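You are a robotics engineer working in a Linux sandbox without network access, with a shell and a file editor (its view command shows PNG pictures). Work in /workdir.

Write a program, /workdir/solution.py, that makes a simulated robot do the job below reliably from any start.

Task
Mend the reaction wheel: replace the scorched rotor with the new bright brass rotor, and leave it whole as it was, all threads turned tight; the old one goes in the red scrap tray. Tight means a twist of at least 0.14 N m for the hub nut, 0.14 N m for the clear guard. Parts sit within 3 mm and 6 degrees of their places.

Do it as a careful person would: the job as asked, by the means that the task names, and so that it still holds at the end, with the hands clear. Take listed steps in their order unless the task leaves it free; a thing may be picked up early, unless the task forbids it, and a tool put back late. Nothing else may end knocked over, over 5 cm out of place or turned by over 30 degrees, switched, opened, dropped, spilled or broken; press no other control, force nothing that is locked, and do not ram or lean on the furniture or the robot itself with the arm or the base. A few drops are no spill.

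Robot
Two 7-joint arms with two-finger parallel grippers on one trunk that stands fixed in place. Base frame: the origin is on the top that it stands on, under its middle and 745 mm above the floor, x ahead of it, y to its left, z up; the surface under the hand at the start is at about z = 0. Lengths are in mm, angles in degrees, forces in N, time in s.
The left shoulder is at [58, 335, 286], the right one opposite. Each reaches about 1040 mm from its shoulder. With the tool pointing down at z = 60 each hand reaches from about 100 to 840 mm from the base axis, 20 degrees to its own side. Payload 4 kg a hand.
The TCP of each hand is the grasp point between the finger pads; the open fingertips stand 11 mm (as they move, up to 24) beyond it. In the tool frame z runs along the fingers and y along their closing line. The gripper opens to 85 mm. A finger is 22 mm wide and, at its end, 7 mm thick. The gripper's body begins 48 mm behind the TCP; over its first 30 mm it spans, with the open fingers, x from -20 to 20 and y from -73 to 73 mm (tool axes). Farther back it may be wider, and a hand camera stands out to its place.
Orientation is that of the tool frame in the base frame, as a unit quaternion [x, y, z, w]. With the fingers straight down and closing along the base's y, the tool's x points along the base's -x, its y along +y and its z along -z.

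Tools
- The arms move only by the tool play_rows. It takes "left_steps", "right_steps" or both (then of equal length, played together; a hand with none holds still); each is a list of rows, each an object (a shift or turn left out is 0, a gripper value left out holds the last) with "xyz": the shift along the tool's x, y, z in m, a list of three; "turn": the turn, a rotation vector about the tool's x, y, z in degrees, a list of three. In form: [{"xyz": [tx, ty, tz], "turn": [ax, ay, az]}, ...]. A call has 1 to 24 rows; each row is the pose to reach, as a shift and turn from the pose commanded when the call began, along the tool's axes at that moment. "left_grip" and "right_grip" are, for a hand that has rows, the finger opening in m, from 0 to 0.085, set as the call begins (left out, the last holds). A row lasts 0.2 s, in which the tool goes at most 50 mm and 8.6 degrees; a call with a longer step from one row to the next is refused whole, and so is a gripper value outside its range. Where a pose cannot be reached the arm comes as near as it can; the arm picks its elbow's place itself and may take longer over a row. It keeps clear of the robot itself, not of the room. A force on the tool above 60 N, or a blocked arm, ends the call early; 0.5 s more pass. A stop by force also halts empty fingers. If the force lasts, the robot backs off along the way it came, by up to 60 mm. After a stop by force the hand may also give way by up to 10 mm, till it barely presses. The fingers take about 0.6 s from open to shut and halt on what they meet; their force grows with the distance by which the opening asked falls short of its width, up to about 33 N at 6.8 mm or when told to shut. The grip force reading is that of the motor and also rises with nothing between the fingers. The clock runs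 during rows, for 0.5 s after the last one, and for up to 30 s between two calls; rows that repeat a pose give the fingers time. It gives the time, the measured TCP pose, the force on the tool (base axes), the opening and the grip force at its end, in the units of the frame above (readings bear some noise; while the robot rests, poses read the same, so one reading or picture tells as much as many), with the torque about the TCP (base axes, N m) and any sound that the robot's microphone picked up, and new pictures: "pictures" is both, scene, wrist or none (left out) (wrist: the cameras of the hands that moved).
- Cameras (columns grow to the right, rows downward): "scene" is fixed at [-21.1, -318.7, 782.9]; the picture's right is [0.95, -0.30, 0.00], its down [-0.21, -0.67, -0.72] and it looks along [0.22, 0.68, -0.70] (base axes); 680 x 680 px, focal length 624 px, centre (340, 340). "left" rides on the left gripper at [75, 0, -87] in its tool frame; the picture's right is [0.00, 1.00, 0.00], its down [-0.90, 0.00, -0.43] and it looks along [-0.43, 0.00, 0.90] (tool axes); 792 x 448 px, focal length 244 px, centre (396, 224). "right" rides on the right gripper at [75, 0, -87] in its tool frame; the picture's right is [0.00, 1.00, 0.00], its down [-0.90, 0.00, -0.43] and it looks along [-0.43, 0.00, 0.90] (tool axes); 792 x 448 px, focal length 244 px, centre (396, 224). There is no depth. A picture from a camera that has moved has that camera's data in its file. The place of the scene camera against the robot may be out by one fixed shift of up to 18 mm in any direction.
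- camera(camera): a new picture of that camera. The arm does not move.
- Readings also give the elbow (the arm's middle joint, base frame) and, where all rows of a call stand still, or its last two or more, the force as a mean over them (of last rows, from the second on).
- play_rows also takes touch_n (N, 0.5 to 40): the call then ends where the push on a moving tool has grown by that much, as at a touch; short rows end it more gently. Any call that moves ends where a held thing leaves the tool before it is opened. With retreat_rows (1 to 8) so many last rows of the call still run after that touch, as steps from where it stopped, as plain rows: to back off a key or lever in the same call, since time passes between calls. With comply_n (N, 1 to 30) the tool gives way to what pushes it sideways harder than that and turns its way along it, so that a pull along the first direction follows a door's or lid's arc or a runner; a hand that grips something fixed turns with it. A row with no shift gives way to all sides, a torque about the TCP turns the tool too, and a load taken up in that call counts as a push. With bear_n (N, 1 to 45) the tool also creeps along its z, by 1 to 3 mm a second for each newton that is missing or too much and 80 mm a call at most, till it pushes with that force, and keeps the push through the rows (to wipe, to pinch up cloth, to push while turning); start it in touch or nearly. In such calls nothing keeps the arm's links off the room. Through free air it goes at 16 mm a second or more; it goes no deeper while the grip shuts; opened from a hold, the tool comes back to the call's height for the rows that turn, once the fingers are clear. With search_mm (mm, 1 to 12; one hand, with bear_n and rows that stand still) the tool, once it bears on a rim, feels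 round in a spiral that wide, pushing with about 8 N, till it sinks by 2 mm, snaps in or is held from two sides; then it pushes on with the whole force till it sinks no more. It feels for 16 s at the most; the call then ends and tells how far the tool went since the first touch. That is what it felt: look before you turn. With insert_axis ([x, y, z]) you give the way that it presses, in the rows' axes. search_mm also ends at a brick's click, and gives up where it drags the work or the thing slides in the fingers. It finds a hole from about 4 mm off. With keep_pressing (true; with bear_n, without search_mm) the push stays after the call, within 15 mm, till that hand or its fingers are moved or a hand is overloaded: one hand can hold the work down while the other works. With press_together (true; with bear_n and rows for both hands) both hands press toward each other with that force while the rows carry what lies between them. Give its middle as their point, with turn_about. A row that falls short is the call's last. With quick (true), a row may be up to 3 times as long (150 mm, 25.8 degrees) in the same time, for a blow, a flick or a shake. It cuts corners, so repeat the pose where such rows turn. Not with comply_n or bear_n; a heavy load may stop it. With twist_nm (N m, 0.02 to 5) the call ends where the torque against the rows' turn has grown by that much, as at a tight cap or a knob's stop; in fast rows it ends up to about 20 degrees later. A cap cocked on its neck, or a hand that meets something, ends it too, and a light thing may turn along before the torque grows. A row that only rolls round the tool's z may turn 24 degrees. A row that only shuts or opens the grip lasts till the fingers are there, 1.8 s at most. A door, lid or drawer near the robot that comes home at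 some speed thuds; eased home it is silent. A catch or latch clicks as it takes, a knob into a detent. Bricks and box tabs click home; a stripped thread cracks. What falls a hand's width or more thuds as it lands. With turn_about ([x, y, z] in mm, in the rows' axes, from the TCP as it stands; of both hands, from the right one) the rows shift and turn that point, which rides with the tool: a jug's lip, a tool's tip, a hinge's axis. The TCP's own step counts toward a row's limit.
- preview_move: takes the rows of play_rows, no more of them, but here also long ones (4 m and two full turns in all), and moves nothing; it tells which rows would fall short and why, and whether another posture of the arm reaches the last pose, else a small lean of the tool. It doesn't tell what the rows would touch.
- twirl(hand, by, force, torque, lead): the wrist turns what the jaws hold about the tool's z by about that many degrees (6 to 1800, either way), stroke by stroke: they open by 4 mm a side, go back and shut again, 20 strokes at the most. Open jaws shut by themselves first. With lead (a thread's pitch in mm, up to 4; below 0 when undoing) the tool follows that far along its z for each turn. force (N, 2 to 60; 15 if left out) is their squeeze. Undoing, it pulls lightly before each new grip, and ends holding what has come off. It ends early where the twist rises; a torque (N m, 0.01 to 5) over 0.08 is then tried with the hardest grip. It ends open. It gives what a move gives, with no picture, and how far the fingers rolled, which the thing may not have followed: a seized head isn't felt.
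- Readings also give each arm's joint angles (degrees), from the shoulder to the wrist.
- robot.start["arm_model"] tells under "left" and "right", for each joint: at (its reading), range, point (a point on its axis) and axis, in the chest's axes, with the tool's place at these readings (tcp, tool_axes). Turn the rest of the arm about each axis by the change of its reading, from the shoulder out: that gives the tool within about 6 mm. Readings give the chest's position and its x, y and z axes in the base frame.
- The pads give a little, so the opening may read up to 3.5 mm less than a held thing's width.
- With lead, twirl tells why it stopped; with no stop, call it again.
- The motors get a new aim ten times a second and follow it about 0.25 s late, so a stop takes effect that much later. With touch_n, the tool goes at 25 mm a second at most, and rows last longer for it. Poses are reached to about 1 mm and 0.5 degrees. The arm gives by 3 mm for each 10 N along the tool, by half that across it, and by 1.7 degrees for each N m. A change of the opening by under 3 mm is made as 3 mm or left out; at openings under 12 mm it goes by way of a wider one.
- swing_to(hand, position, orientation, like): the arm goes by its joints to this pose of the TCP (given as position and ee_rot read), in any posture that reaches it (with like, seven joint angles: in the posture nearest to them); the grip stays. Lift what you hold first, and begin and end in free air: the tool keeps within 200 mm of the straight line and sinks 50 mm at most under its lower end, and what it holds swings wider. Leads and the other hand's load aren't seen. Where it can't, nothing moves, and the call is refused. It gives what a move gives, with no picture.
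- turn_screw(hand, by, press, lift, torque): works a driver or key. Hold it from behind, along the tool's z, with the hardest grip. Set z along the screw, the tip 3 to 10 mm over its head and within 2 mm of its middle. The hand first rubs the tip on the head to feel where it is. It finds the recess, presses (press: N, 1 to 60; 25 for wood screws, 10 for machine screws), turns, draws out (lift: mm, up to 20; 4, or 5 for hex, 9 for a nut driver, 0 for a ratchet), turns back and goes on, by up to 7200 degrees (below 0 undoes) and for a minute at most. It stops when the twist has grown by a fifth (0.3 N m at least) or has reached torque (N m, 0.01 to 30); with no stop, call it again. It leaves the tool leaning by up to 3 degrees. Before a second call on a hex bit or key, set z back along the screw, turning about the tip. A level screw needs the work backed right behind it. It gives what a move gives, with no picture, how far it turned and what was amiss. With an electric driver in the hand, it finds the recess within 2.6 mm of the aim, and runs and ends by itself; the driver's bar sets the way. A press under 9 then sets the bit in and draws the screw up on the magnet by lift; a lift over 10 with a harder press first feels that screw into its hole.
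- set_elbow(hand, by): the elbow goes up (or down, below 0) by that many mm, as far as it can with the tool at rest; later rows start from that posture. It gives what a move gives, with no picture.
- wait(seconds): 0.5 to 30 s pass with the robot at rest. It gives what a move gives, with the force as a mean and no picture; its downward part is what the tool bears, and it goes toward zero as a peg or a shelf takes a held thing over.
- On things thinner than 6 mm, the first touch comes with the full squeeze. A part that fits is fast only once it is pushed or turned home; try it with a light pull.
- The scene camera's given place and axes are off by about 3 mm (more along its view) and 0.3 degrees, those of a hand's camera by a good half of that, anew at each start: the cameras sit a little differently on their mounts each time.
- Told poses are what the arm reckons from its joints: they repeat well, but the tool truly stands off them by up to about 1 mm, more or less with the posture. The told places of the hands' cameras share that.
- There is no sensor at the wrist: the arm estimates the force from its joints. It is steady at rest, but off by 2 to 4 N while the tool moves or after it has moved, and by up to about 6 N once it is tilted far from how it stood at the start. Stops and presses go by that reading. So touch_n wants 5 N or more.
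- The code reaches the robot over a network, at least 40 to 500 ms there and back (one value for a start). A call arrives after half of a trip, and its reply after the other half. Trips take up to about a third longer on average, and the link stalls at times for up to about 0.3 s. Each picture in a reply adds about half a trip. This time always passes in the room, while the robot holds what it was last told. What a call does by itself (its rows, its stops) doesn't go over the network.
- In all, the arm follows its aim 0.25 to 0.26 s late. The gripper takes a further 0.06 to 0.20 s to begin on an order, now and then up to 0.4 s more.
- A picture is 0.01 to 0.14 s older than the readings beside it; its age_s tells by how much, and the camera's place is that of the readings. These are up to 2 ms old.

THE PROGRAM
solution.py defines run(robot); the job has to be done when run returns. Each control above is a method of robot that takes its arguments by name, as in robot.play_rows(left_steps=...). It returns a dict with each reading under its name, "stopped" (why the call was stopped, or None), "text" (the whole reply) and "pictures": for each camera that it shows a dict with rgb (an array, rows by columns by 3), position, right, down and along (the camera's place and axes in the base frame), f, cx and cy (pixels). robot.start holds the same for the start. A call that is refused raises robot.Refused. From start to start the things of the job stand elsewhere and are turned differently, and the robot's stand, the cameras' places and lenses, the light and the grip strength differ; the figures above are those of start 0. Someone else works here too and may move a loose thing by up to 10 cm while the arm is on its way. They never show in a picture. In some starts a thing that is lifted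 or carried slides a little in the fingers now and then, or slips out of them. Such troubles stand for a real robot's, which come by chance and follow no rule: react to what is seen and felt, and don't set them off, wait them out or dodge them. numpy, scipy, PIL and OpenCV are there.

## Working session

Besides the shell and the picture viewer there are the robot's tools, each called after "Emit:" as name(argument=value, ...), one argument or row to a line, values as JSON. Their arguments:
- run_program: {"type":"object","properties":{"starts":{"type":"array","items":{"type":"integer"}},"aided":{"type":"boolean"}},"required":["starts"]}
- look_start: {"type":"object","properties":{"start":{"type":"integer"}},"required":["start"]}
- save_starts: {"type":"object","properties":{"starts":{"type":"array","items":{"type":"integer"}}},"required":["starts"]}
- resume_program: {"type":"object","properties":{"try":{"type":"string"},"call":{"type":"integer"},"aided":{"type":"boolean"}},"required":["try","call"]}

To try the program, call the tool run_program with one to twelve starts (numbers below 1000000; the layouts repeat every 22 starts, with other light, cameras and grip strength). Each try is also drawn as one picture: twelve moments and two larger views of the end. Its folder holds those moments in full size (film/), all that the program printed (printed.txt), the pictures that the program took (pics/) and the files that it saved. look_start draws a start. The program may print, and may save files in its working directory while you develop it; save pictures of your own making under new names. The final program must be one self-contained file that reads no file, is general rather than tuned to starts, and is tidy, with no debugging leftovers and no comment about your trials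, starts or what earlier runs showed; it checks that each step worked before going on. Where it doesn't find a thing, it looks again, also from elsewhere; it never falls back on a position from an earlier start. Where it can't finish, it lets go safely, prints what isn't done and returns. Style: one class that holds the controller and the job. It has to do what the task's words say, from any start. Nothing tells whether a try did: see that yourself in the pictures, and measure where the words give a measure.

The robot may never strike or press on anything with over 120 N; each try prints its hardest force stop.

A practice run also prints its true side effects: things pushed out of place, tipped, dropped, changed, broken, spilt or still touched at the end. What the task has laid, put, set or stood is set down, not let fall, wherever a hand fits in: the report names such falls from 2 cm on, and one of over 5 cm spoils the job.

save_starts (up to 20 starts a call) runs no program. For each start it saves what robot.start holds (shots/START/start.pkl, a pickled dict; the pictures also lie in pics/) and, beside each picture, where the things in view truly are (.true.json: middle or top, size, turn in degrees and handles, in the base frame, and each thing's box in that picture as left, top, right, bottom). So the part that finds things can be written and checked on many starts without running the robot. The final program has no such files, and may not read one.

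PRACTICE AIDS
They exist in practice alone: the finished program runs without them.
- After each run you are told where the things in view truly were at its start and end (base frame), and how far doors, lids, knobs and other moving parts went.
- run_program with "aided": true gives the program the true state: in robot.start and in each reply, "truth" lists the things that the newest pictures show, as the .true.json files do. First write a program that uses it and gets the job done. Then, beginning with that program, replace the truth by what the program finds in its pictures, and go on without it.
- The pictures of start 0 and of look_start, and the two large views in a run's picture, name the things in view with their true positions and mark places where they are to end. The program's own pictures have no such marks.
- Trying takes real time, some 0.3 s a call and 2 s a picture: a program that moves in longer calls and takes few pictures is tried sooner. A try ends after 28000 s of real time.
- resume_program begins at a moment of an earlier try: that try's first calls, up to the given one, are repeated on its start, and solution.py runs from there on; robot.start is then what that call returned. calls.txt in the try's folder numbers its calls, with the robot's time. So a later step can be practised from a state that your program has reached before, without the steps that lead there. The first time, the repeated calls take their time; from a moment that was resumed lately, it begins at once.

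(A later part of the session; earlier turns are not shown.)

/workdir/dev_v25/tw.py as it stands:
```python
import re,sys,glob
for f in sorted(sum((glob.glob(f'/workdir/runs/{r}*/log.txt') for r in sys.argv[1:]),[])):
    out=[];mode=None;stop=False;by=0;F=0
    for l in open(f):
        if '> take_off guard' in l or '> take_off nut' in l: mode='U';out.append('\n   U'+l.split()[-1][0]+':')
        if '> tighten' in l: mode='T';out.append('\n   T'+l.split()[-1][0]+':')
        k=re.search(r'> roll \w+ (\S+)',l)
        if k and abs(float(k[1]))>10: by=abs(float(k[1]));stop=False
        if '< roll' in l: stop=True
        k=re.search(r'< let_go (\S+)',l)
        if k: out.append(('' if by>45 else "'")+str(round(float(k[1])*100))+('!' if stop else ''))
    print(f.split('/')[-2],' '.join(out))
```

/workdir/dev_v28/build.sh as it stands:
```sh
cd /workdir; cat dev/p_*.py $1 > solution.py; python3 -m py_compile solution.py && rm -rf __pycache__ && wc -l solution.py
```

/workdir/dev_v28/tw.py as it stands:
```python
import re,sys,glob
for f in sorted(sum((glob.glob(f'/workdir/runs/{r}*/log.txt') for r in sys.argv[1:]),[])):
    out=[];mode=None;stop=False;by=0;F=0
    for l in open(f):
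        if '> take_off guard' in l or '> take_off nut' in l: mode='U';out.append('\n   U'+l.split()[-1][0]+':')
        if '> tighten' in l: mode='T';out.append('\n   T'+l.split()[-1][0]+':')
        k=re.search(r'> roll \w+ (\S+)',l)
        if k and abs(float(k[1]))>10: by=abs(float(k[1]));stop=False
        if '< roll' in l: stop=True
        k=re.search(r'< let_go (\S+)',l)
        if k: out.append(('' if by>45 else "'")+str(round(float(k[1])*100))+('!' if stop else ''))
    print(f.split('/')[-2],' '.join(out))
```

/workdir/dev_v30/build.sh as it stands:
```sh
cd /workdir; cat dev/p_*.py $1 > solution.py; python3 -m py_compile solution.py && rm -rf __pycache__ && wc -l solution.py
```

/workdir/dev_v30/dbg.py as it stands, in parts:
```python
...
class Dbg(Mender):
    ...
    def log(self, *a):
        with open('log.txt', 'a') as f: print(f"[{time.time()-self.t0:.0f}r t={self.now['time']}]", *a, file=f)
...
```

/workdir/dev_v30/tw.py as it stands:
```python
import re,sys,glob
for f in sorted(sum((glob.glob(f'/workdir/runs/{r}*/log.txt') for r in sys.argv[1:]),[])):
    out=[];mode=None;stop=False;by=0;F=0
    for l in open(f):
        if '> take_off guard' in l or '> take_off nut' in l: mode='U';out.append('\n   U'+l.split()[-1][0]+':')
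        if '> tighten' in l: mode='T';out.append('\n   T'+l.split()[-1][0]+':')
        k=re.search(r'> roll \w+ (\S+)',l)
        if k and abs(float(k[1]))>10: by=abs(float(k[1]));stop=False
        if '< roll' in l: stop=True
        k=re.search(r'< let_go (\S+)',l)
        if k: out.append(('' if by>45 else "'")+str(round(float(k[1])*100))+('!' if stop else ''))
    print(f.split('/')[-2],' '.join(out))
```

Emit:
run_program(
  starts=[214,223,224,225,226,227,228,229,230,231,232,233],
  aided=true,
)

```text
start 214: the simulator could not run this start; take another

start 223: the simulator could not run this start; take another

start 224: the program ran to its end; ended at 978 s after 433 calls; force stops 0; side effects: none; picture: runs/032_start224/film.png
truly, at the start (base frame, mm): wheel motor base middle [179.0, 140.0, 34.0], turned -119.0 degrees; bright brass rotor middle [11.0, 160.0, 8.0], turned 31.0 degrees; encoder disc middle [179.0, 140.0, 52.0], turned -119.0 degrees; hub nut middle [179.0, 140.0, 65.0], turned -119.0 degrees; clear guard middle [179.0, 140.0, 55.0], turned -119.0 degrees; scorched rotor middle [179.0, 140.0, 38.0], turned -119.0 degrees; scrap top [209.0, 342.0, 4.0], turned 133.0 degrees; leaflet middle [474.0, 152.0, 133.0], turned -74.0 degrees; bronze filter middle [355.0, -305.0, 22.0], turned -90.0 degrees; red scrap tray middle [209.0, 342.0, 15.0], turned 133.0 degrees
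truly, at the end (base frame, mm): wheel motor base middle [179.0, 137.0, 34.0], turned -120.0 degrees; bright brass rotor middle [179.0, 137.0, 38.0], turned -4.0 degrees; encoder disc middle [179.0, 136.0, 52.0], turned -142.0 degrees; hub nut middle [179.0, 137.0, 65.0], turned -105.0 degrees; clear guard middle [179.0, 137.0, 55.0], turned -111.0 degrees; scorched rotor middle [210.0, 341.0, 12.0], turned -131.0 degrees; scrap top [209.0, 342.0, 4.0], turned 133.0 degrees; bronze filter middle [355.0, -305.0, 22.0], turned -90.0 degrees
The wheel is mended.
[t=978] end

start 225: the program ran to its end; ended at 874 s after 456 calls; force stops 0; side effects: none; picture: runs/032_start225/film.png
truly, at the start (base frame, mm): wheel motor base middle [140.0, 85.0, 34.0], turned -70.0 degrees; bright brass rotor middle [55.0, 203.0, 8.0], turned -16.0 degrees; encoder disc middle [140.0, 85.0, 52.0], turned -70.0 degrees; clear guard middle [140.0, 85.0, 55.0], turned -70.0 degrees; scorched rotor middle [140.0, 85.0, 38.0], turned -70.0 degrees; scrap top [284.0, 310.0, 4.0], turned -105.0 degrees; leaflet middle [393.0, 18.0, 133.0], turned -132.0 degrees; red scrap tray middle [284.0, 310.0, 15.0], turned -105.0 degrees
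truly, at the end (base frame, mm): wheel motor base middle [139.0, 85.0, 34.0], turned -71.0 degrees; bright brass rotor middle [139.0, 85.0, 38.0], turned 13.0 degrees; encoder disc middle [138.0, 85.0, 52.0], turned -84.0 degrees; hub nut middle [139.0, 85.0, 65.0], turned 58.0 degrees; clear guard middle [139.0, 85.0, 55.0], turned -63.0 degrees; scorched rotor middle [286.0, 308.0, 12.0], turned -113.0 degrees; scrap top [284.0, 310.0, 4.0], turned -105.0 degrees; leaflet middle [393.0, 18.0, 133.0], turned -132.0 degrees
The wheel is mended.
[t=874] end

start 226: the program ran to its end; ended at 920 s after 516 calls; force stops 0; side effects: none; picture: runs/032_start226/film.png
truly, at the start (base frame, mm): wheel motor base middle [179.0, 223.0, 34.0], turned -168.0 degrees; bright brass rotor middle [8.0, 184.0, 8.0], turned 39.0 degrees; encoder disc middle [179.0, 223.0, 52.0], turned -168.0 degrees; hub nut middle [179.0, 223.0, 65.0], turned -168.0 degrees; clear guard middle [179.0, 223.0, 55.0], turned -168.0 degrees; scorched rotor middle [179.0, 223.0, 38.0], turned -168.0 degrees; scrap top [301.0, 400.0, 4.0], turned -159.0 degrees; leaflet middle [426.0, 6.0, 133.0], turned -121.0 degrees; red scrap tray middle [301.0, 400.0, 15.0], turned -159.0 degrees
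truly, at the end (base frame, mm): wheel motor base middle [177.0, 218.0, 34.0], turned -170.0 degrees; bright brass rotor middle [178.0, 218.0, 38.0], turned -66.0 degrees; encoder disc middle [178.0, 218.0, 52.0], turned -167.0 degrees; hub nut middle [177.0, 218.0, 65.0], turned -161.0 degrees; clear guard middle [177.0, 218.0, 55.0], turned -123.0 degrees; scorched rotor middle [304.0, 401.0, 12.0], turned -142.0 degrees; scrap top [301.0, 400.0, 4.0], turned -159.0 degrees
Setback: the disc left the fingers
Setback: the scorched rotor left the fingers
The wheel is mended.
[t=920] end

start 227: the program ran to its end; ended at 1005 s after 468 calls; force stops 0; side effects: none; picture: runs/032_start227/film.png
truly, at the start (base frame, mm): wheel motor base middle [282.0, 233.0, 34.0], turned 171.0 degrees; bright brass rotor middle [171.0, 362.0, 8.0], turned 55.0 degrees; encoder disc middle [282.0, 233.0, 52.0], turned 171.0 degrees; hub nut middle [282.0, 233.0, 65.0], turned 171.0 degrees; clear guard middle [282.0, 233.0, 55.0], turned 171.0 degrees; scorched rotor middle [282.0, 233.0, 38.0], turned 171.0 degrees; scrap top [365.0, 411.0, 4.0], turned -149.0 degrees; leaflet middle [462.0, 51.0, 133.0], turned -142.0 degrees; red scrap tray middle [365.0, 411.0, 15.0], turned -149.0 degrees
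truly, at the end (base frame, mm): wheel motor base middle [282.0, 233.0, 34.0], turned 172.0 degrees; bright brass rotor middle [282.0, 233.0, 38.0], turned 117.0 degrees; encoder disc middle [282.0, 233.0, 52.0], turned -177.0 degrees; hub nut middle [282.0, 233.0, 65.0], turned -73.0 degrees; clear guard middle [282.0, 233.0, 55.0], turned -144.0 degrees; scorched rotor middle [364.0, 413.0, 12.0], turned 160.0 degrees; scrap top [365.0, 411.0, 4.0], turned -149.0 degrees
Setback: the fingers didn't get the brass rotor
The wheel is mended.
[t=1004] end

start 228: the program ran to its end; ended at 918 s after 471 calls; force stops 0; side effects: none; picture: runs/032_start228/film.png
truly, at the start (base frame, mm): wheel motor base middle [258.0, 322.0, 34.0], turned -120.0 degrees; bright brass rotor middle [4.0, 240.0, 8.0], turned 62.0 degrees; encoder disc middle [258.0, 322.0, 52.0], turned -120.0 degrees; hub nut middle [258.0, 322.0, 65.0], turned -120.0 degrees; clear guard middle [258.0, 322.0, 55.0], turned -120.0 degrees; scorched rotor middle [258.0, 322.0, 38.0], turned -120.0 degrees; scrap top [337.0, 516.0, 4.0], turned -119.0 degrees; leaflet middle [370.0, 82.0, 133.0], turned -126.0 degrees; red scrap tray middle [337.0, 516.0, 15.0], turned -119.0 degrees
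truly, at the end (base frame, mm): wheel motor base middle [257.0, 328.0, 34.0], turned -123.0 degrees; bright brass rotor middle [257.0, 328.0, 38.0], turned -38.0 degrees; encoder disc middle [257.0, 328.0, 52.0], turned -144.0 degrees; hub nut middle [257.0, 328.0, 65.0], turned 14.0 degrees; clear guard middle [257.0, 328.0, 55.0], turned -116.0 degrees; scorched rotor middle [338.0, 517.0, 12.0], turned -81.0 degrees; scrap top [337.0, 516.0, 4.0], turned -119.0 degrees
The wheel is mended.
[t=918] end

start 229: the program ran to its end; ended at 1035 s after 510 calls; force stops 0; side effects: none; picture: runs/032_start229/film.png
truly, at the start (base frame, mm): wheel motor base middle [140.0, 21.0, 34.0], turned 98.0 degrees; bright brass rotor middle [278.0, 0.0, 8.0], turned 72.0 degrees; encoder disc middle [140.0, 21.0, 52.0], turned 98.0 degrees; clear guard middle [140.0, 21.0, 55.0], turned 98.0 degrees; scorched rotor middle [140.0, 21.0, 38.0], turned 98.0 degrees; scrap top [148.0, -182.0, 4.0], turned 93.0 degrees; red scrap tray middle [148.0, -182.0, 15.0], turned 93.0 degrees
truly, at the end (base frame, mm): wheel motor base middle [142.0, 20.0, 34.0], turned 97.0 degrees; bright brass rotor middle [142.0, 21.0, 38.0], turned -18.0 degrees; encoder disc middle [142.0, 20.0, 52.0], turned 84.0 degrees; hub nut middle [142.0, 20.0, 65.0], turned -110.0 degrees; clear guard middle [142.0, 20.0, 55.0], turned 149.0 degrees; scorched rotor middle [152.0, -183.0, 12.0], turned 17.0 degrees; scrap top [148.0, -182.0, 4.0], turned 93.0 degrees; microfibre cloth middle [-199.0, -899.0, 223.0], its own corners [[-360.0, -1073.0, 223.0], [-37.0, -1058.0, 224.0], [-45.0, -735.0, 223.0], [-368.0, -750.0, 225.0]], 100% lying open; top tool chest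 drawer middle [-94.0, -900.0, 112.0], slid to 0.0 (shut 0.0, open 375.0)
truly, parts that move: top tool chest drawer slides from 0 (shut) to 375 (open) mm: 0 at the start, 0 to 0 on the way, 0 at the end
Setback: the brass rotor left the fingers
Setback: the nut left the fingers
Setback: the nut left the fingers
The wheel is mended.
[t=1035] end

start 230: the program ran to its end; ended at 915 s after 514 calls; force stops 0; side effects: none; picture: runs/032_start230/film.png
truly, at the start (base frame, mm): wheel motor base middle [1.0, -583.0, 34.0], turned 104.0 degrees; bright brass rotor middle [239.0, -321.0, 8.0], turned 146.0 degrees; encoder disc middle [1.0, -583.0, 52.0], turned 104.0 degrees; clear guard middle [1.0, -583.0, 55.0], turned 104.0 degrees; scorched rotor middle [1.0, -583.0, 38.0], turned 104.0 degrees; scrap top [161.0, -551.0, 4.0], turned 83.0 degrees; red scrap tray middle [161.0, -551.0, 15.0], turned 83.0 degrees
truly, at the end (base frame, mm): wheel motor base middle [3.0, -588.0, 34.0], turned 103.0 degrees; bright brass rotor middle [4.0, -588.0, 38.0], turned 44.0 degrees; encoder disc middle [3.0, -588.0, 52.0], turned 126.0 degrees; clear guard middle [3.0, -588.0, 55.0], turned 111.0 degrees; scorched rotor middle [161.0, -551.0, 12.0], turned 176.0 degrees; scrap top [161.0, -551.0, 4.0], turned 83.0 degrees; red scrap tray middle [161.0, -551.0, 15.0], turned 83.0 degrees
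The wheel is mended.
[t=914] end

start 231: the program ran to its end; ended at 916 s after 487 calls; force stops 0; side effects: none; picture: runs/032_start231/film.png
truly, at the start (base frame, mm): wheel motor base middle [261.0, 220.0, 34.0], turned -177.0 degrees; bright brass rotor middle [112.0, 146.0, 8.0], turned 42.0 degrees; encoder disc middle [261.0, 220.0, 52.0], turned -177.0 degrees; hub nut middle [261.0, 220.0, 65.0], turned -177.0 degrees; clear guard middle [261.0, 220.0, 55.0], turned -177.0 degrees; scorched rotor middle [261.0, 220.0, 38.0], turned -177.0 degrees; scrap top [354.0, 411.0, 4.0], turned -144.0 degrees; leaflet middle [519.0, 118.0, 133.0], turned -122.0 degrees; red scrap tray middle [354.0, 411.0, 15.0], turned -144.0 degrees
truly, at the end (base frame, mm): wheel motor base middle [259.0, 226.0, 34.0], turned 179.0 degrees; bright brass rotor middle [260.0, 226.0, 38.0], turned 49.0 degrees; encoder disc middle [260.0, 226.0, 52.0], turned -159.0 degrees; hub nut middle [259.0, 226.0, 65.0], turned -132.0 degrees; clear guard middle [259.0, 226.0, 55.0], turned -170.0 degrees; scorched rotor middle [353.0, 414.0, 12.0], turned -154.0 degrees; scrap top [354.0, 411.0, 4.0], turned -144.0 degrees
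The wheel is mended.
[t=916] end

start 232: the program ran to its end; ended at 961 s after 468 calls; force stops 0; side effects: none; picture: runs/032_start232/film.png
truly, at the start (base frame, mm): wheel motor base middle [265.0, 308.0, 34.0], turned -102.0 degrees; bright brass rotor middle [66.0, 172.0, 8.0], turned 22.0 degrees; encoder disc middle [265.0, 308.0, 52.0], turned -102.0 degrees; hub nut middle [265.0, 308.0, 65.0], turned -102.0 degrees; clear guard middle [265.0, 308.0, 55.0], turned -102.0 degrees; scorched rotor middle [265.0, 308.0, 38.0], turned -102.0 degrees; scrap top [276.0, 576.0, 4.0], turned -140.0 degrees; red scrap tray middle [276.0, 576.0, 15.0], turned -140.0 degrees; leaflet middle [472.0, 185.0, 133.0], turned -139.0 degrees
truly, at the end (base frame, mm): wheel motor base middle [260.0, 309.0, 34.0], turned -108.0 degrees; bright brass rotor middle [260.0, 309.0, 38.0], turned -56.0 degrees; encoder disc middle [260.0, 309.0, 52.0], turned -107.0 degrees; hub nut middle [260.0, 309.0, 65.0], turned -59.0 degrees; clear guard middle [260.0, 309.0, 55.0], turned -96.0 degrees; scorched rotor middle [277.0, 575.0, 12.0], turned 36.0 degrees; scrap top [276.0, 576.0, 4.0], turned -140.0 degrees; window sash middle [379.0, -474.0, 720.0], turned to 0.0 degrees (shut 0.0, open 80.0)
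truly, parts that move: window sash turns from 0 (shut) to 80 (open) degrees: 0 at the start, 0 to 0 on the way, 0 at the end
The wheel is mended.
[t=961] end

start 233: the program ran to its end; ended at 999 s after 440 calls; force stops 0; side effects: none; picture: runs/032_start233/film.png
truly, at the start (base frame, mm): wheel motor base middle [6.0, -141.0, 34.0], turned 87.0 degrees; bright brass rotor middle [212.0, -161.0, 8.0], turned -111.0 degrees; encoder disc middle [6.0, -141.0, 52.0], turned 87.0 degrees; clear guard middle [6.0, -141.0, 55.0], turned 87.0 degrees; scorched rotor middle [6.0, -141.0, 38.0], turned 87.0 degrees; scrap top [233.0, -354.0, 4.0], turned 95.0 degrees
truly, at the end (base frame, mm): wheel motor base middle [3.0, -142.0, 34.0], turned 87.0 degrees; bright brass rotor middle [3.0, -142.0, 38.0], turned -132.0 degrees; encoder disc middle [3.0, -141.0, 52.0], turned 85.0 degrees; hub nut middle [3.0, -142.0, 65.0], turned -142.0 degrees; clear guard middle [3.0, -142.0, 55.0], turned 177.0 degrees; scorched rotor middle [229.0, -352.0, 12.0], turned 153.0 degrees; scrap top [233.0, -354.0, 4.0], turned 95.0 degrees
The wheel is mended.
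[t=999] end
```

Emit:
look_start(
  start=214,
)

```text
start 214: the simulator could not run this start; take another
```

```bash
cd /workdir/dev; python3 tw.py 032 | grep -v "U[gn]" | sed -E 's/(T[ng]:).*(( [^ ]+){5}) *$/\1\2/' | paste - - - | head -20; cat drops.py | head -30; python3 drops.py | tail -22
```

```text
032_start224 	   Tn: '0 '4 '22! '5 '48!	   Tg: 4 4 '0 '14 '55!
032_start225 	   Tn: 2 3 '2 '14 '45!	   Tg: 3 3 '3 '16 '78!
032_start226 	   Tn: '1 '13 '25! '6 '44!	   Tg: 2 3 '3 '15 '47!
032_start227 	   Tn: 0 2 '3 '13 '44!	   Tg: 3 '1 '15 '24! '66!
032_start228 	   Tn: 1 2 '2 '10 '43	   Tg: 1 2 '2 '15 '46!
032_start229 	   Tn: '1 '3 '-10 '19 '28!	   Tg: 2 1 '8 '11! '48!
032_start230 	   Tn: '3 '1 '2 '15 '43!	   Tg: 3 2 '5 '16 '70!
032_start231 	   Tn: 2 '1 '7 '9 '50!	   Tg: 2 '0 '14 '23! '46!
032_start232 	   Tn: '3 '12 '23 '13 '45!	   Tg: 2 4 '2 '17 '53!
032_start233 	   Tn: -2 '2 '2 '25 '26!	   Tg: 3 3 '2 '23 '25!
import re,glob,sys
for f in sorted(sum((glob.glob(f'/workdir/runs/{r}*/log.txt') for r in sys.argv[1:]),[])):
    L=open(f).read().split('\n');tg=0;n=0;what=''
    for i,l in enumerate(L):
        m=re.match(r'\[\d+r t=([\d.]+)\]',l)
        if not m: continue
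        t=float(m[1])
        if "{'opening': 0}" in l: tg=t
        k=re.search(r'> take (\w+)',l)
        if k: what=k[1];n+=1
        if 'DROP' in l: print(f.split('/')[-2],what,'take#',n,f't={t:.0f} since grip {t-tg:.1f}',re.search(r'p=\[[^]]*\]',l)[0])
```

```bash
cd /workdir/dev; cat > drops2.py <<'E'
import re,glob,sys,numpy as np
for f in sorted(sum((glob.glob(f'/workdir/runs/{r}*/log.txt') for r in sys.argv[1:]),[])):
    L=open(f).read().split('\n');what='';wheel=None;tt=0
    for i,l in enumerate(L):
        m=re.match(r'\[\d+r t=([\d.]+)\]',l)
        if not m: continue
        t=float(m[1])
        k=re.search(r'> take (\w+)',l)
        if k: what=k[1];src='wheel' if wheel is not None and np.linalg.norm(np.array(re.search(r'\[([^]]*)\]',l[l.index('> take'):])[1].split()[:2],float)-wheel[:2])<5 else 'table'
        k=re.search(r'  wheel \[([^]]*)\]',l)
        if k: wheel=np.array(k[1].split(),float)
        if 'DROP' in l:
            p=np.array(re.search(r'p=\[([^]]*)\]',l)[1].split(),float)
            nxt=next((x for x in L[i:] if '< see_part' in x or '< feel_on_shaft' in x),'')
            print(f.split('/')[-2][4:],what,src,f'r={np.linalg.norm(p[:2]-wheel[:2]):.0f} z={p[2]:.0f}',nxt[nxt.index('<'):][:40] if nxt else '')
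E
python3 drops2.py 022 025 028 031 032
```

```text
start115 nut wheel r=220 z=49 < see_part [-34.2 165.8   0. ]
start122 scorched table r=197 z=64 
start120 scorched table r=149 z=64 
start122 nut table r=235 z=49 < see_part [114.9  82.4   0. ]
start123 guard wheel r=0 z=135 < feel_on_shaft True
start135 nut table r=327 z=49 < see_part [-34.9 164.4   0. ]
start134 brass table r=96 z=55 < see_part [ 141.8 -132.5    0. ]
start138 nut table r=87 z=51 < see_part [249.5 133.1   0. ]
start142 brass table r=356 z=45 < see_part [ 241.  -323.7    0. ]
start143 brass table r=26 z=93 < feel_on_shaft False
start145 guard table r=223 z=119 < see_part [205.4  -0.1   0. ]
start213 brass table r=273 z=46 < see_part [ 68.8 188.7   0. ]
start213 brass table r=276 z=38 < see_part [158.5  55.1   0. ]
start226 disc wheel r=1 z=99 < feel_on_shaft True
start226 scorched wheel r=0 z=78 < feel_on_shaft True
start229 brass table r=58 z=71 < see_part [237.   -1.8   0. ]
start229 nut table r=127 z=50 < see_part [238.2 101.    0. ]
start229 nut table r=126 z=49 < see_part [238.3 101.6   0. ]
```

```bash
cd /workdir; grep -h RESULT runs/029*/printed.txt | sed -E 's/^\[t=[0-9]+\] RESULT //; s/ guess.*//' | sort | grep -v "from r=0 " | head -70; echo; grep -h RESULT runs/026*/printed.txt | sed -E 's/^\[t=[0-9]+\] RESULT //' | cut -c1-90 | sort | head -60
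```

```text
brass rotor from r=40 z=89 to r=144 tilt=0 z=[0.0, 16.0]
brass rotor from r=41 z=93 to r=89 tilt=164 z=[-1.0, 31.0]
brass rotor from r=53 z=77 to r=74 tilt=18 z=[-4.0, 36.0]
brass rotor from r=54 z=72 to r=51 tilt=8 z=[14.0, 41.0]
brass rotor from r=55 z=77 to r=66 tilt=5 z=[15.0, 38.0]
brass rotor from r=6 z=102 to r=0 tilt=0 z=[30.0, 46.0]
brass rotor from r=7 z=102 to r=1 tilt=0 z=[30.0, 46.0]
brass rotor from r=7 z=102 to r=2 tilt=0 z=[30.0, 46.0]
brass rotor from r=7 z=102 to r=2 tilt=0 z=[30.0, 46.0]
brass rotor from r=7 z=102 to r=2 tilt=0 z=[30.0, 46.0]
brass rotor from r=73 z=62 to r=87 tilt=30 z=[-3.0, 45.0]
brass rotor from r=74 z=62 to r=80 tilt=17 z=[-3.0, 35.0]
brass rotor from r=8 z=102 to r=1 tilt=0 z=[30.0, 46.0]
disc from r=21 z=108 to r=140 tilt=180 z=[0.0, 13.0]
disc from r=21 z=108 to r=75 tilt=32 z=[0.0, 30.0]
disc from r=22 z=106 to r=120 tilt=180 z=[0.0, 13.0]
disc from r=23 z=108 to r=79 tilt=25 z=[-1.0, 27.0]
disc from r=38 z=89 to r=86 tilt=174 z=[-1.0, 16.0]
disc from r=52 z=81 to r=141 tilt=0 z=[0.0, 13.0]
disc from r=54 z=75 to r=173 tilt=180 z=[0.0, 13.0]
disc from r=54 z=77 to r=95 tilt=174 z=[-1.0, 16.0]
disc from r=55 z=78 to r=108 tilt=162 z=[-4.0, 22.0]
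disc from r=6 z=105 to r=0 tilt=0 z=[46.0, 59.0]
disc from r=65 z=68 to r=62 tilt=0 z=[12.0, 25.0]
disc from r=68 z=68 to r=77 tilt=22 z=[0.0, 25.0]
disc from r=7 z=108 to r=0 tilt=0 z=[46.0, 59.0]
disc from r=7 z=108 to r=0 tilt=0 z=[46.0, 59.0]
disc from r=7 z=108 to r=1 tilt=0 z=[46.0, 59.0]
disc from r=7 z=108 to r=1 tilt=0 z=[46.0, 59.0]
disc from r=7 z=108 to r=1 tilt=0 z=[46.0, 59.0]
disc from r=7 z=108 to r=1 tilt=0 z=[46.0, 59.0]
disc from r=7 z=108 to r=1 tilt=0 z=[46.0, 59.0]
disc from r=7 z=108 to r=2 tilt=0 z=[46.0, 59.0]
disc from r=7 z=108 to r=2 tilt=0 z=[46.0, 59.0]
disc from r=73 z=68 to r=73 tilt=27 z=[-1.0, 29.0]
guard from r=33 z=180 to r=25 tilt=23 z=[5.0, 133.0]
guard from r=35 z=181 to r=31 tilt=24 z=[9.0, 130.0]
guard from r=45 z=182 to r=256 tilt=92 z=[-12.0, 100.0]
guard from r=49 z=180 to r=176 tilt=146 z=[-22.0, 110.0]
guard from r=50 z=176 to r=206 tilt=146 z=[-22.0, 110.0]
guard from r=52 z=175 to r=198 tilt=146 z=[-26.0, 115.0]
guard from r=54 z=174 to r=156 tilt=146 z=[-20.0, 108.0]
guard from r=54 z=178 to r=272 tilt=92 z=[-20.0, 109.0]
guard from r=55 z=175 to r=270 tilt=92 z=[-21.0, 109.0]
guard from r=68 z=165 to r=161 tilt=146 z=[-18.0, 107.0]
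guard from r=69 z=164 to r=198 tilt=146 z=[-25.0, 114.0]
guard unseen
nut from r=22 z=105 to r=186 tilt=90 z=[-5.0, 27.0]
nut from r=22 z=105 to r=261 tilt=90 z=[-5.0, 27.0]
nut from r=37 z=88 to r=143 tilt=180 z=[0.0, 12.0]
nut from r=38 z=86 to r=90 tilt=90 z=[-5.0, 27.0]
nut from r=38 z=88 to r=102 tilt=90 z=[-5.0, 27.0]
nut from r=38 z=90 to r=140 tilt=0 z=[0.0, 12.0]
nut from r=40 z=88 to r=213 tilt=90 z=[-5.0, 27.0]
nut from r=40 z=91 to r=155 tilt=0 z=[0.0, 12.0]
nut from r=40 z=92 to r=103 tilt=180 z=[0.0, 12.0]
nut from r=55 z=74 to r=101 tilt=90 z=[-5.0, 27.0]
nut from r=55 z=74 to r=104 tilt=90 z=[-5.0, 27.0]
nut from r=6 z=105 to r=1 tilt=0 z=[67.0, 79.0]
nut from r=6 z=105 to r=1 tilt=0 z=[67.0, 79.0]
nut from r=7 z=105 to r=0 tilt=0 z=[67.0, 79.0]
nut from r=7 z=105 to r=0 tilt=0 z=[67.0, 79.0]
nut from r=7 z=105 to r=0 tilt=0 z=[67.0, 79.0]
nut from r=7 z=105 to r=0 tilt=0 z=[67.0, 79.0]
nut from r=7 z=105 to r=0 tilt=0 z=[67.0, 79.0]
nut from r=7 z=105 to r=1 tilt=0 z=[67.0, 79.0]
nut from r=7 z=105 to r=1 tilt=0 z=[67.0, 79.0]
nut from r=7 z=105 to r=1 tilt=0 z=[67.0, 79.0]
nut from r=70 z=62 to r=57 tilt=0 z=[12.0, 24.0]
nut unseen

brass rotor from r=39 z=93 to r=107 tilt=180 z=[0.0, 16.0] snaps 48..50
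brass rotor from r=44 z=96 to r=77 tilt=18 z=[-4.0, 36.0] snaps 50..52
brass rotor from r=68 z=54 to r=62 tilt=10 z=[24.0, 52.0] snaps 31..33
brass rotor from r=71 z=62 to r=56 tilt=7 z=[14.0, 40.0] snaps 31..33
brass rotor from r=72 z=62 to r=91 tilt=16 z=[-2.0, 33.0] snaps 41..43
disc from r=21 z=108 to r=177 tilt=0 z=[0.0, 13.0] snaps 31..33
disc from r=22 z=108 to r=96 tilt=35 z=[-5.0, 35.0] snaps 20..22
disc from r=22 z=108 to r=97 tilt=180 z=[0.0, 13.0] snaps 23..25
disc from r=36 z=92 to r=118 tilt=180 z=[0.0, 13.0] snaps 37..39
disc from r=37 z=92 to r=79 tilt=0 z=[0.0, 13.0] snaps 25..27
disc from r=37 z=94 to r=120 tilt=0 z=[0.0, 13.0] snaps 25..27
disc from r=53 z=76 to r=103 tilt=180 z=[0.0, 13.0] snaps 37..39
disc from r=54 z=77 to r=95 tilt=141 z=[-8.0, 31.0] snaps 25..27
disc from r=55 z=77 to r=104 tilt=133 z=[-10.0, 33.0] snaps 20..22
disc from r=70 z=68 to r=105 tilt=180 z=[0.0, 13.0] snaps 30..32
disc from r=71 z=68 to r=59 tilt=0 z=[12.0, 25.0] snaps 31..33
guard from r=12 z=179 to r=0 tilt=0 z=[17.0, 103.0] snaps 10..12
guard from r=13 z=178 to r=13 tilt=8 z=[10.0, 112.0] snaps 10..12
guard from r=28 z=181 to r=1 tilt=0 z=[17.0, 103.0] snaps 10..12
guard from r=29 z=183 to r=0 tilt=0 z=[17.0, 103.0] snaps 10..12
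guard from r=30 z=183 to r=2 tilt=0 z=[17.0, 103.0] snaps 15..17
guard from r=31 z=183 to r=28 tilt=24 z=[5.0, 134.0] snaps 10..12
guard from r=32 z=179 to r=0 tilt=0 z=[17.0, 103.0] snaps 10..12
guard from r=33 z=180 to r=26 tilt=23 z=[9.0, 129.0] snaps 10..12
guard from r=49 z=176 to r=169 tilt=146 z=[-27.0, 115.0] snaps 15..17
guard from r=50 z=175 to r=258 tilt=92 z=[-9.0, 97.0] snaps 20..22
guard from r=51 z=178 to r=178 tilt=180 z=[0.0, 86.0] snaps 10..12
guard from r=55 z=177 to r=164 tilt=146 z=[-19.0, 108.0] snaps 10..12
guard from r=57 z=171 to r=895 tilt=92 z=[-749.0, -642.0] snaps 10..9
guard from r=67 z=170 to r=182 tilt=146 z=[-19.0, 107.0] snaps 15..17
guard from r=71 z=159 to r=191 tilt=146 z=[-25.0, 113.0] snaps 15..17
nut from r=20 z=103 to r=260 tilt=90 z=[-5.0, 27.0] snaps 18..20
nut from r=21 z=105 to r=127 tilt=180 z=[0.0, 12.0] snaps 20..22
nut from r=22 z=105 to r=107 tilt=90 z=[-5.0, 27.0] snaps 15..17
nut from r=37 z=92 to r=51 tilt=180 z=[12.0, 24.0] snaps 25..27
nut from r=51 z=72 to r=262 tilt=90 z=[-5.0, 27.0] snaps 20..22
nut from r=51 z=73 to r=104 tilt=0 z=[0.0, 12.0] snaps 12..14
nut from r=54 z=70 to r=44 tilt=33 z=[9.0, 38.0] snaps 15..17
nut from r=65 z=65 to r=77 tilt=90 z=[-5.0, 27.0] snaps 20..22
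scorched rotor from r=42 z=97 to r=141 tilt=0 z=[0.0, 16.0] snaps 30..32
scorched rotor from r=50 z=79 to r=80 tilt=15 z=[-2.0, 32.0] snaps 42..44
scorched rotor from r=52 z=77 to r=73 tilt=18 z=[-3.0, 35.0] snaps 35..37
scorched rotor from r=67 z=62 to r=72 tilt=19 z=[-3.0, 37.0] snaps 42..44
scorched rotor from r=69 z=62 to r=78 tilt=19 z=[-4.0, 37.0] snaps 36..38
scorched rotor from r=75 z=81 to r=76 tilt=22 z=[0.0, 36.0] snaps 28..30
scorched rotor from r=86 z=60 to r=83 tilt=15 z=[0.0, 30.0] snaps 25..27
scorched rotor unseen
```

```bash
cd /workdir; sh dev/build.sh; cd dev; cat vs.py | head -20; time python3 t33.py | head -60
```

```text
1482 solution.py
from data import *
def loadv(path):
    d=pickle.load(open(path,'rb'));p=d['pic'];p['rgb']=cv2.imdecode(p['rgb'],1);st=d['st']
    n=int(path.split('start')[-1].split('/')[0]);m=mender(n)
    m.now=st['now'];m.held=st['held'];m.hand=st['hand'];m.mount=st['mount'];m.wheel=st['wheel'];m.loose=st['loose'];m.tray=st['tray']
    T={t['name']:t for t in st['truth'] or []}
    return m,m.view(m.hand,p),p,T
if __name__=='__main__':
    import sys
    ims=[]
    for a in sys.argv[2:]:
        r,k=a.split(':');m,v,p,T=loadv(f'/workdir/runs/{r}/v{int(k):03d}.pkl')
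        im=p['rgb'][:,:,::-1].copy();im[np.isnan(v.logs[...,0])]//=2;cv2.putText(im,a,(5,440),0,.6,(0,255,255),2);ims.append(im)
    c=int(sys.argv[1])
    while len(ims)%c: ims.append(ims[0]*0)
    out=np.vstack([np.hstack(ims[k:k+c]) for k in range(0,len(ims),c)])
    if out.shape[1]>2000: out=cv2.resize(out,None,fx=2000/out.shape[1],fy=2000/out.shape[1],interpolation=cv2.INTER_AREA)
    cv2.imwrite('/workdir/tmp/s.png',out)
154 brass t5 dt=14 e=[-3, 0, 0] s=0.73  cpu=0.6
155 brass t18 dt=10 e=[0, -1, 2] s=0.82  cpu=0.6
156 brass t8 dt=19 e=[0, 0, 7] s=0.79  cpu=0.6
157 brass t17 dt=9 e=[-2, 1, -1] s=0.82  cpu=0.6
168 brass t164 dt=15 e=[1, 0, 6] s=0.70  cpu=0.6
175 brass t30 dt=-1 e=[0, 0, 1] s=0.85  cpu=0.6
154 disc t180 dt=-158 e=[-1, 4, 11] s=0.67 0.49/0.18 cpu=0.6
155 disc t180 dt=-11 e=[0, -1, 1] s=0.75 0.16/0.00 cpu=0.6
156 disc t25 dt=110 e=[5, -3, -2] s=0.65 0.32/0.61 cpu=0.6
157 disc t174 dt=-70 e=[95, -99, 45] s=0.63 0.06/0.42 cpu=0.6
161 disc t22 dt=107 e=[4, 6, -3] s=0.60 0.45/0.59 cpu=0.6
163 disc t162 dt=-65 e=[-75, 5, 25] s=0.70 -0.30/0.15 cpu=0.6
165 disc t180 dt=-173 e=[0, 1, 10] s=0.83 0.25/0.05 cpu=0.6
168 disc t32 dt=79 e=[-35, -46, 17] s=0.66 0.05/0.02 cpu=0.6
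171 disc t27 dt=83 e=[-31, -49, 20] s=0.60 -0.17/0.03 cpu=0.7
175 disc t174 dt=-11 e=[-1, -1, 1] s=0.66 0.21/0.06 cpu=0.7
154 guard t92 dt=41 e=[93, 123, -34] s=0.53 -0.02/0.33 cpu=1.3
155 guard t146 dt=-8 e=[-1, 1, 7] s=0.63 -0.06/0.16 cpu=1.3
156 guard t146 dt=-8 e=[1, -4, 11] s=0.56 -0.02/0.20 cpu=1.1
157 guard t146 dt=-1 e=[1, 2, -3] s=0.64 0.03/0.21 cpu=1.2
158 guard t24 dt=154 e=[51, 72, -42] s=0.22 -0.08/0.16 cpu=1.2
159 guard t23 dt=129 e=[32, 10, -79] s=0.33 -0.01/0.06 cpu=1.1
161 guard t146 dt=-58 e=[-66, -170, 26] s=0.33 0.27/-0.00 cpu=1.1
165 guard t92 dt=-0 e=[5, 0, -6] s=0.55 -0.01/0.67 cpu=1.2
168 guard t146 dt=-55 e=[67, -134, 20] s=0.27 0.04/-0.00 cpu=1.3
171 guard t92 dt=0 e=[3, 1, -5] s=0.53 0.01/0.66 cpu=1.3
175 guard t146 dt=-6 e=[-2, -1, 6] s=0.51 0.04/0.03 cpu=1.3
154 nut t90 dt=-1 e=[1, 0, -4] s=0.89  cpu=1.1
155 nut t180 dt=58 e=[1, 0, 3] s=0.96  cpu=1.1
157 nut t90 dt=-1 e=[1, 0, 1] s=0.94  cpu=1.1
161 nut t180 dt=58 e=[1, -1, 3] s=0.95  cpu=1.0
163 nut t90 dt=-0 e=[0, 0, 2] s=0.97  cpu=1.0
165 nut t90 dt=-1 e=[-1, 1, 3] s=0.96  cpu=1.1
168 nut t90 dt=-1 e=[0, 0, 2] s=0.95  cpu=1.0
171 nut t90 dt=-2 e=[0, 0, 4] s=0.91  cpu=1.1
175 nut t90 dt=-1 e=[0, -1, 2] s=0.88  cpu=1.0
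154 scorc t180 dt=25 e=[0, -1, 2] s=0.61  cpu=0.7
155 scorc t19 dt=-5 e=[-73, 7, 2] s=0.84  cpu=0.7
156 scorc t180 dt=17 e=[-89, -12, 15] s=0.69  cpu=0.7
157 scorc t180 dt=32 e=[1, 1, 4] s=0.70  cpu=0.7
161 scorc t180 dt=21 e=[1, 0, 4] s=0.70  cpu=0.7
163 scorc t19 dt=-3 e=[1, 1, -2] s=0.67  cpu=0.6
165 scorc t180 dt=17 e=[0, 0, 3] s=0.81  cpu=0.7
168 scorc t162 dt=9 e=[-1, 1, 0] s=0.79  cpu=0.7
171 scorc t14 dt=1 e=[-12, 50, -7] s=0.72  cpu=0.7
175 scorc t21 dt=-6 e=[-38, -16, -14] s=0.62  cpu=0.7
real	0m21.771s
user	0m41.337s
sys	0m0.469s
```

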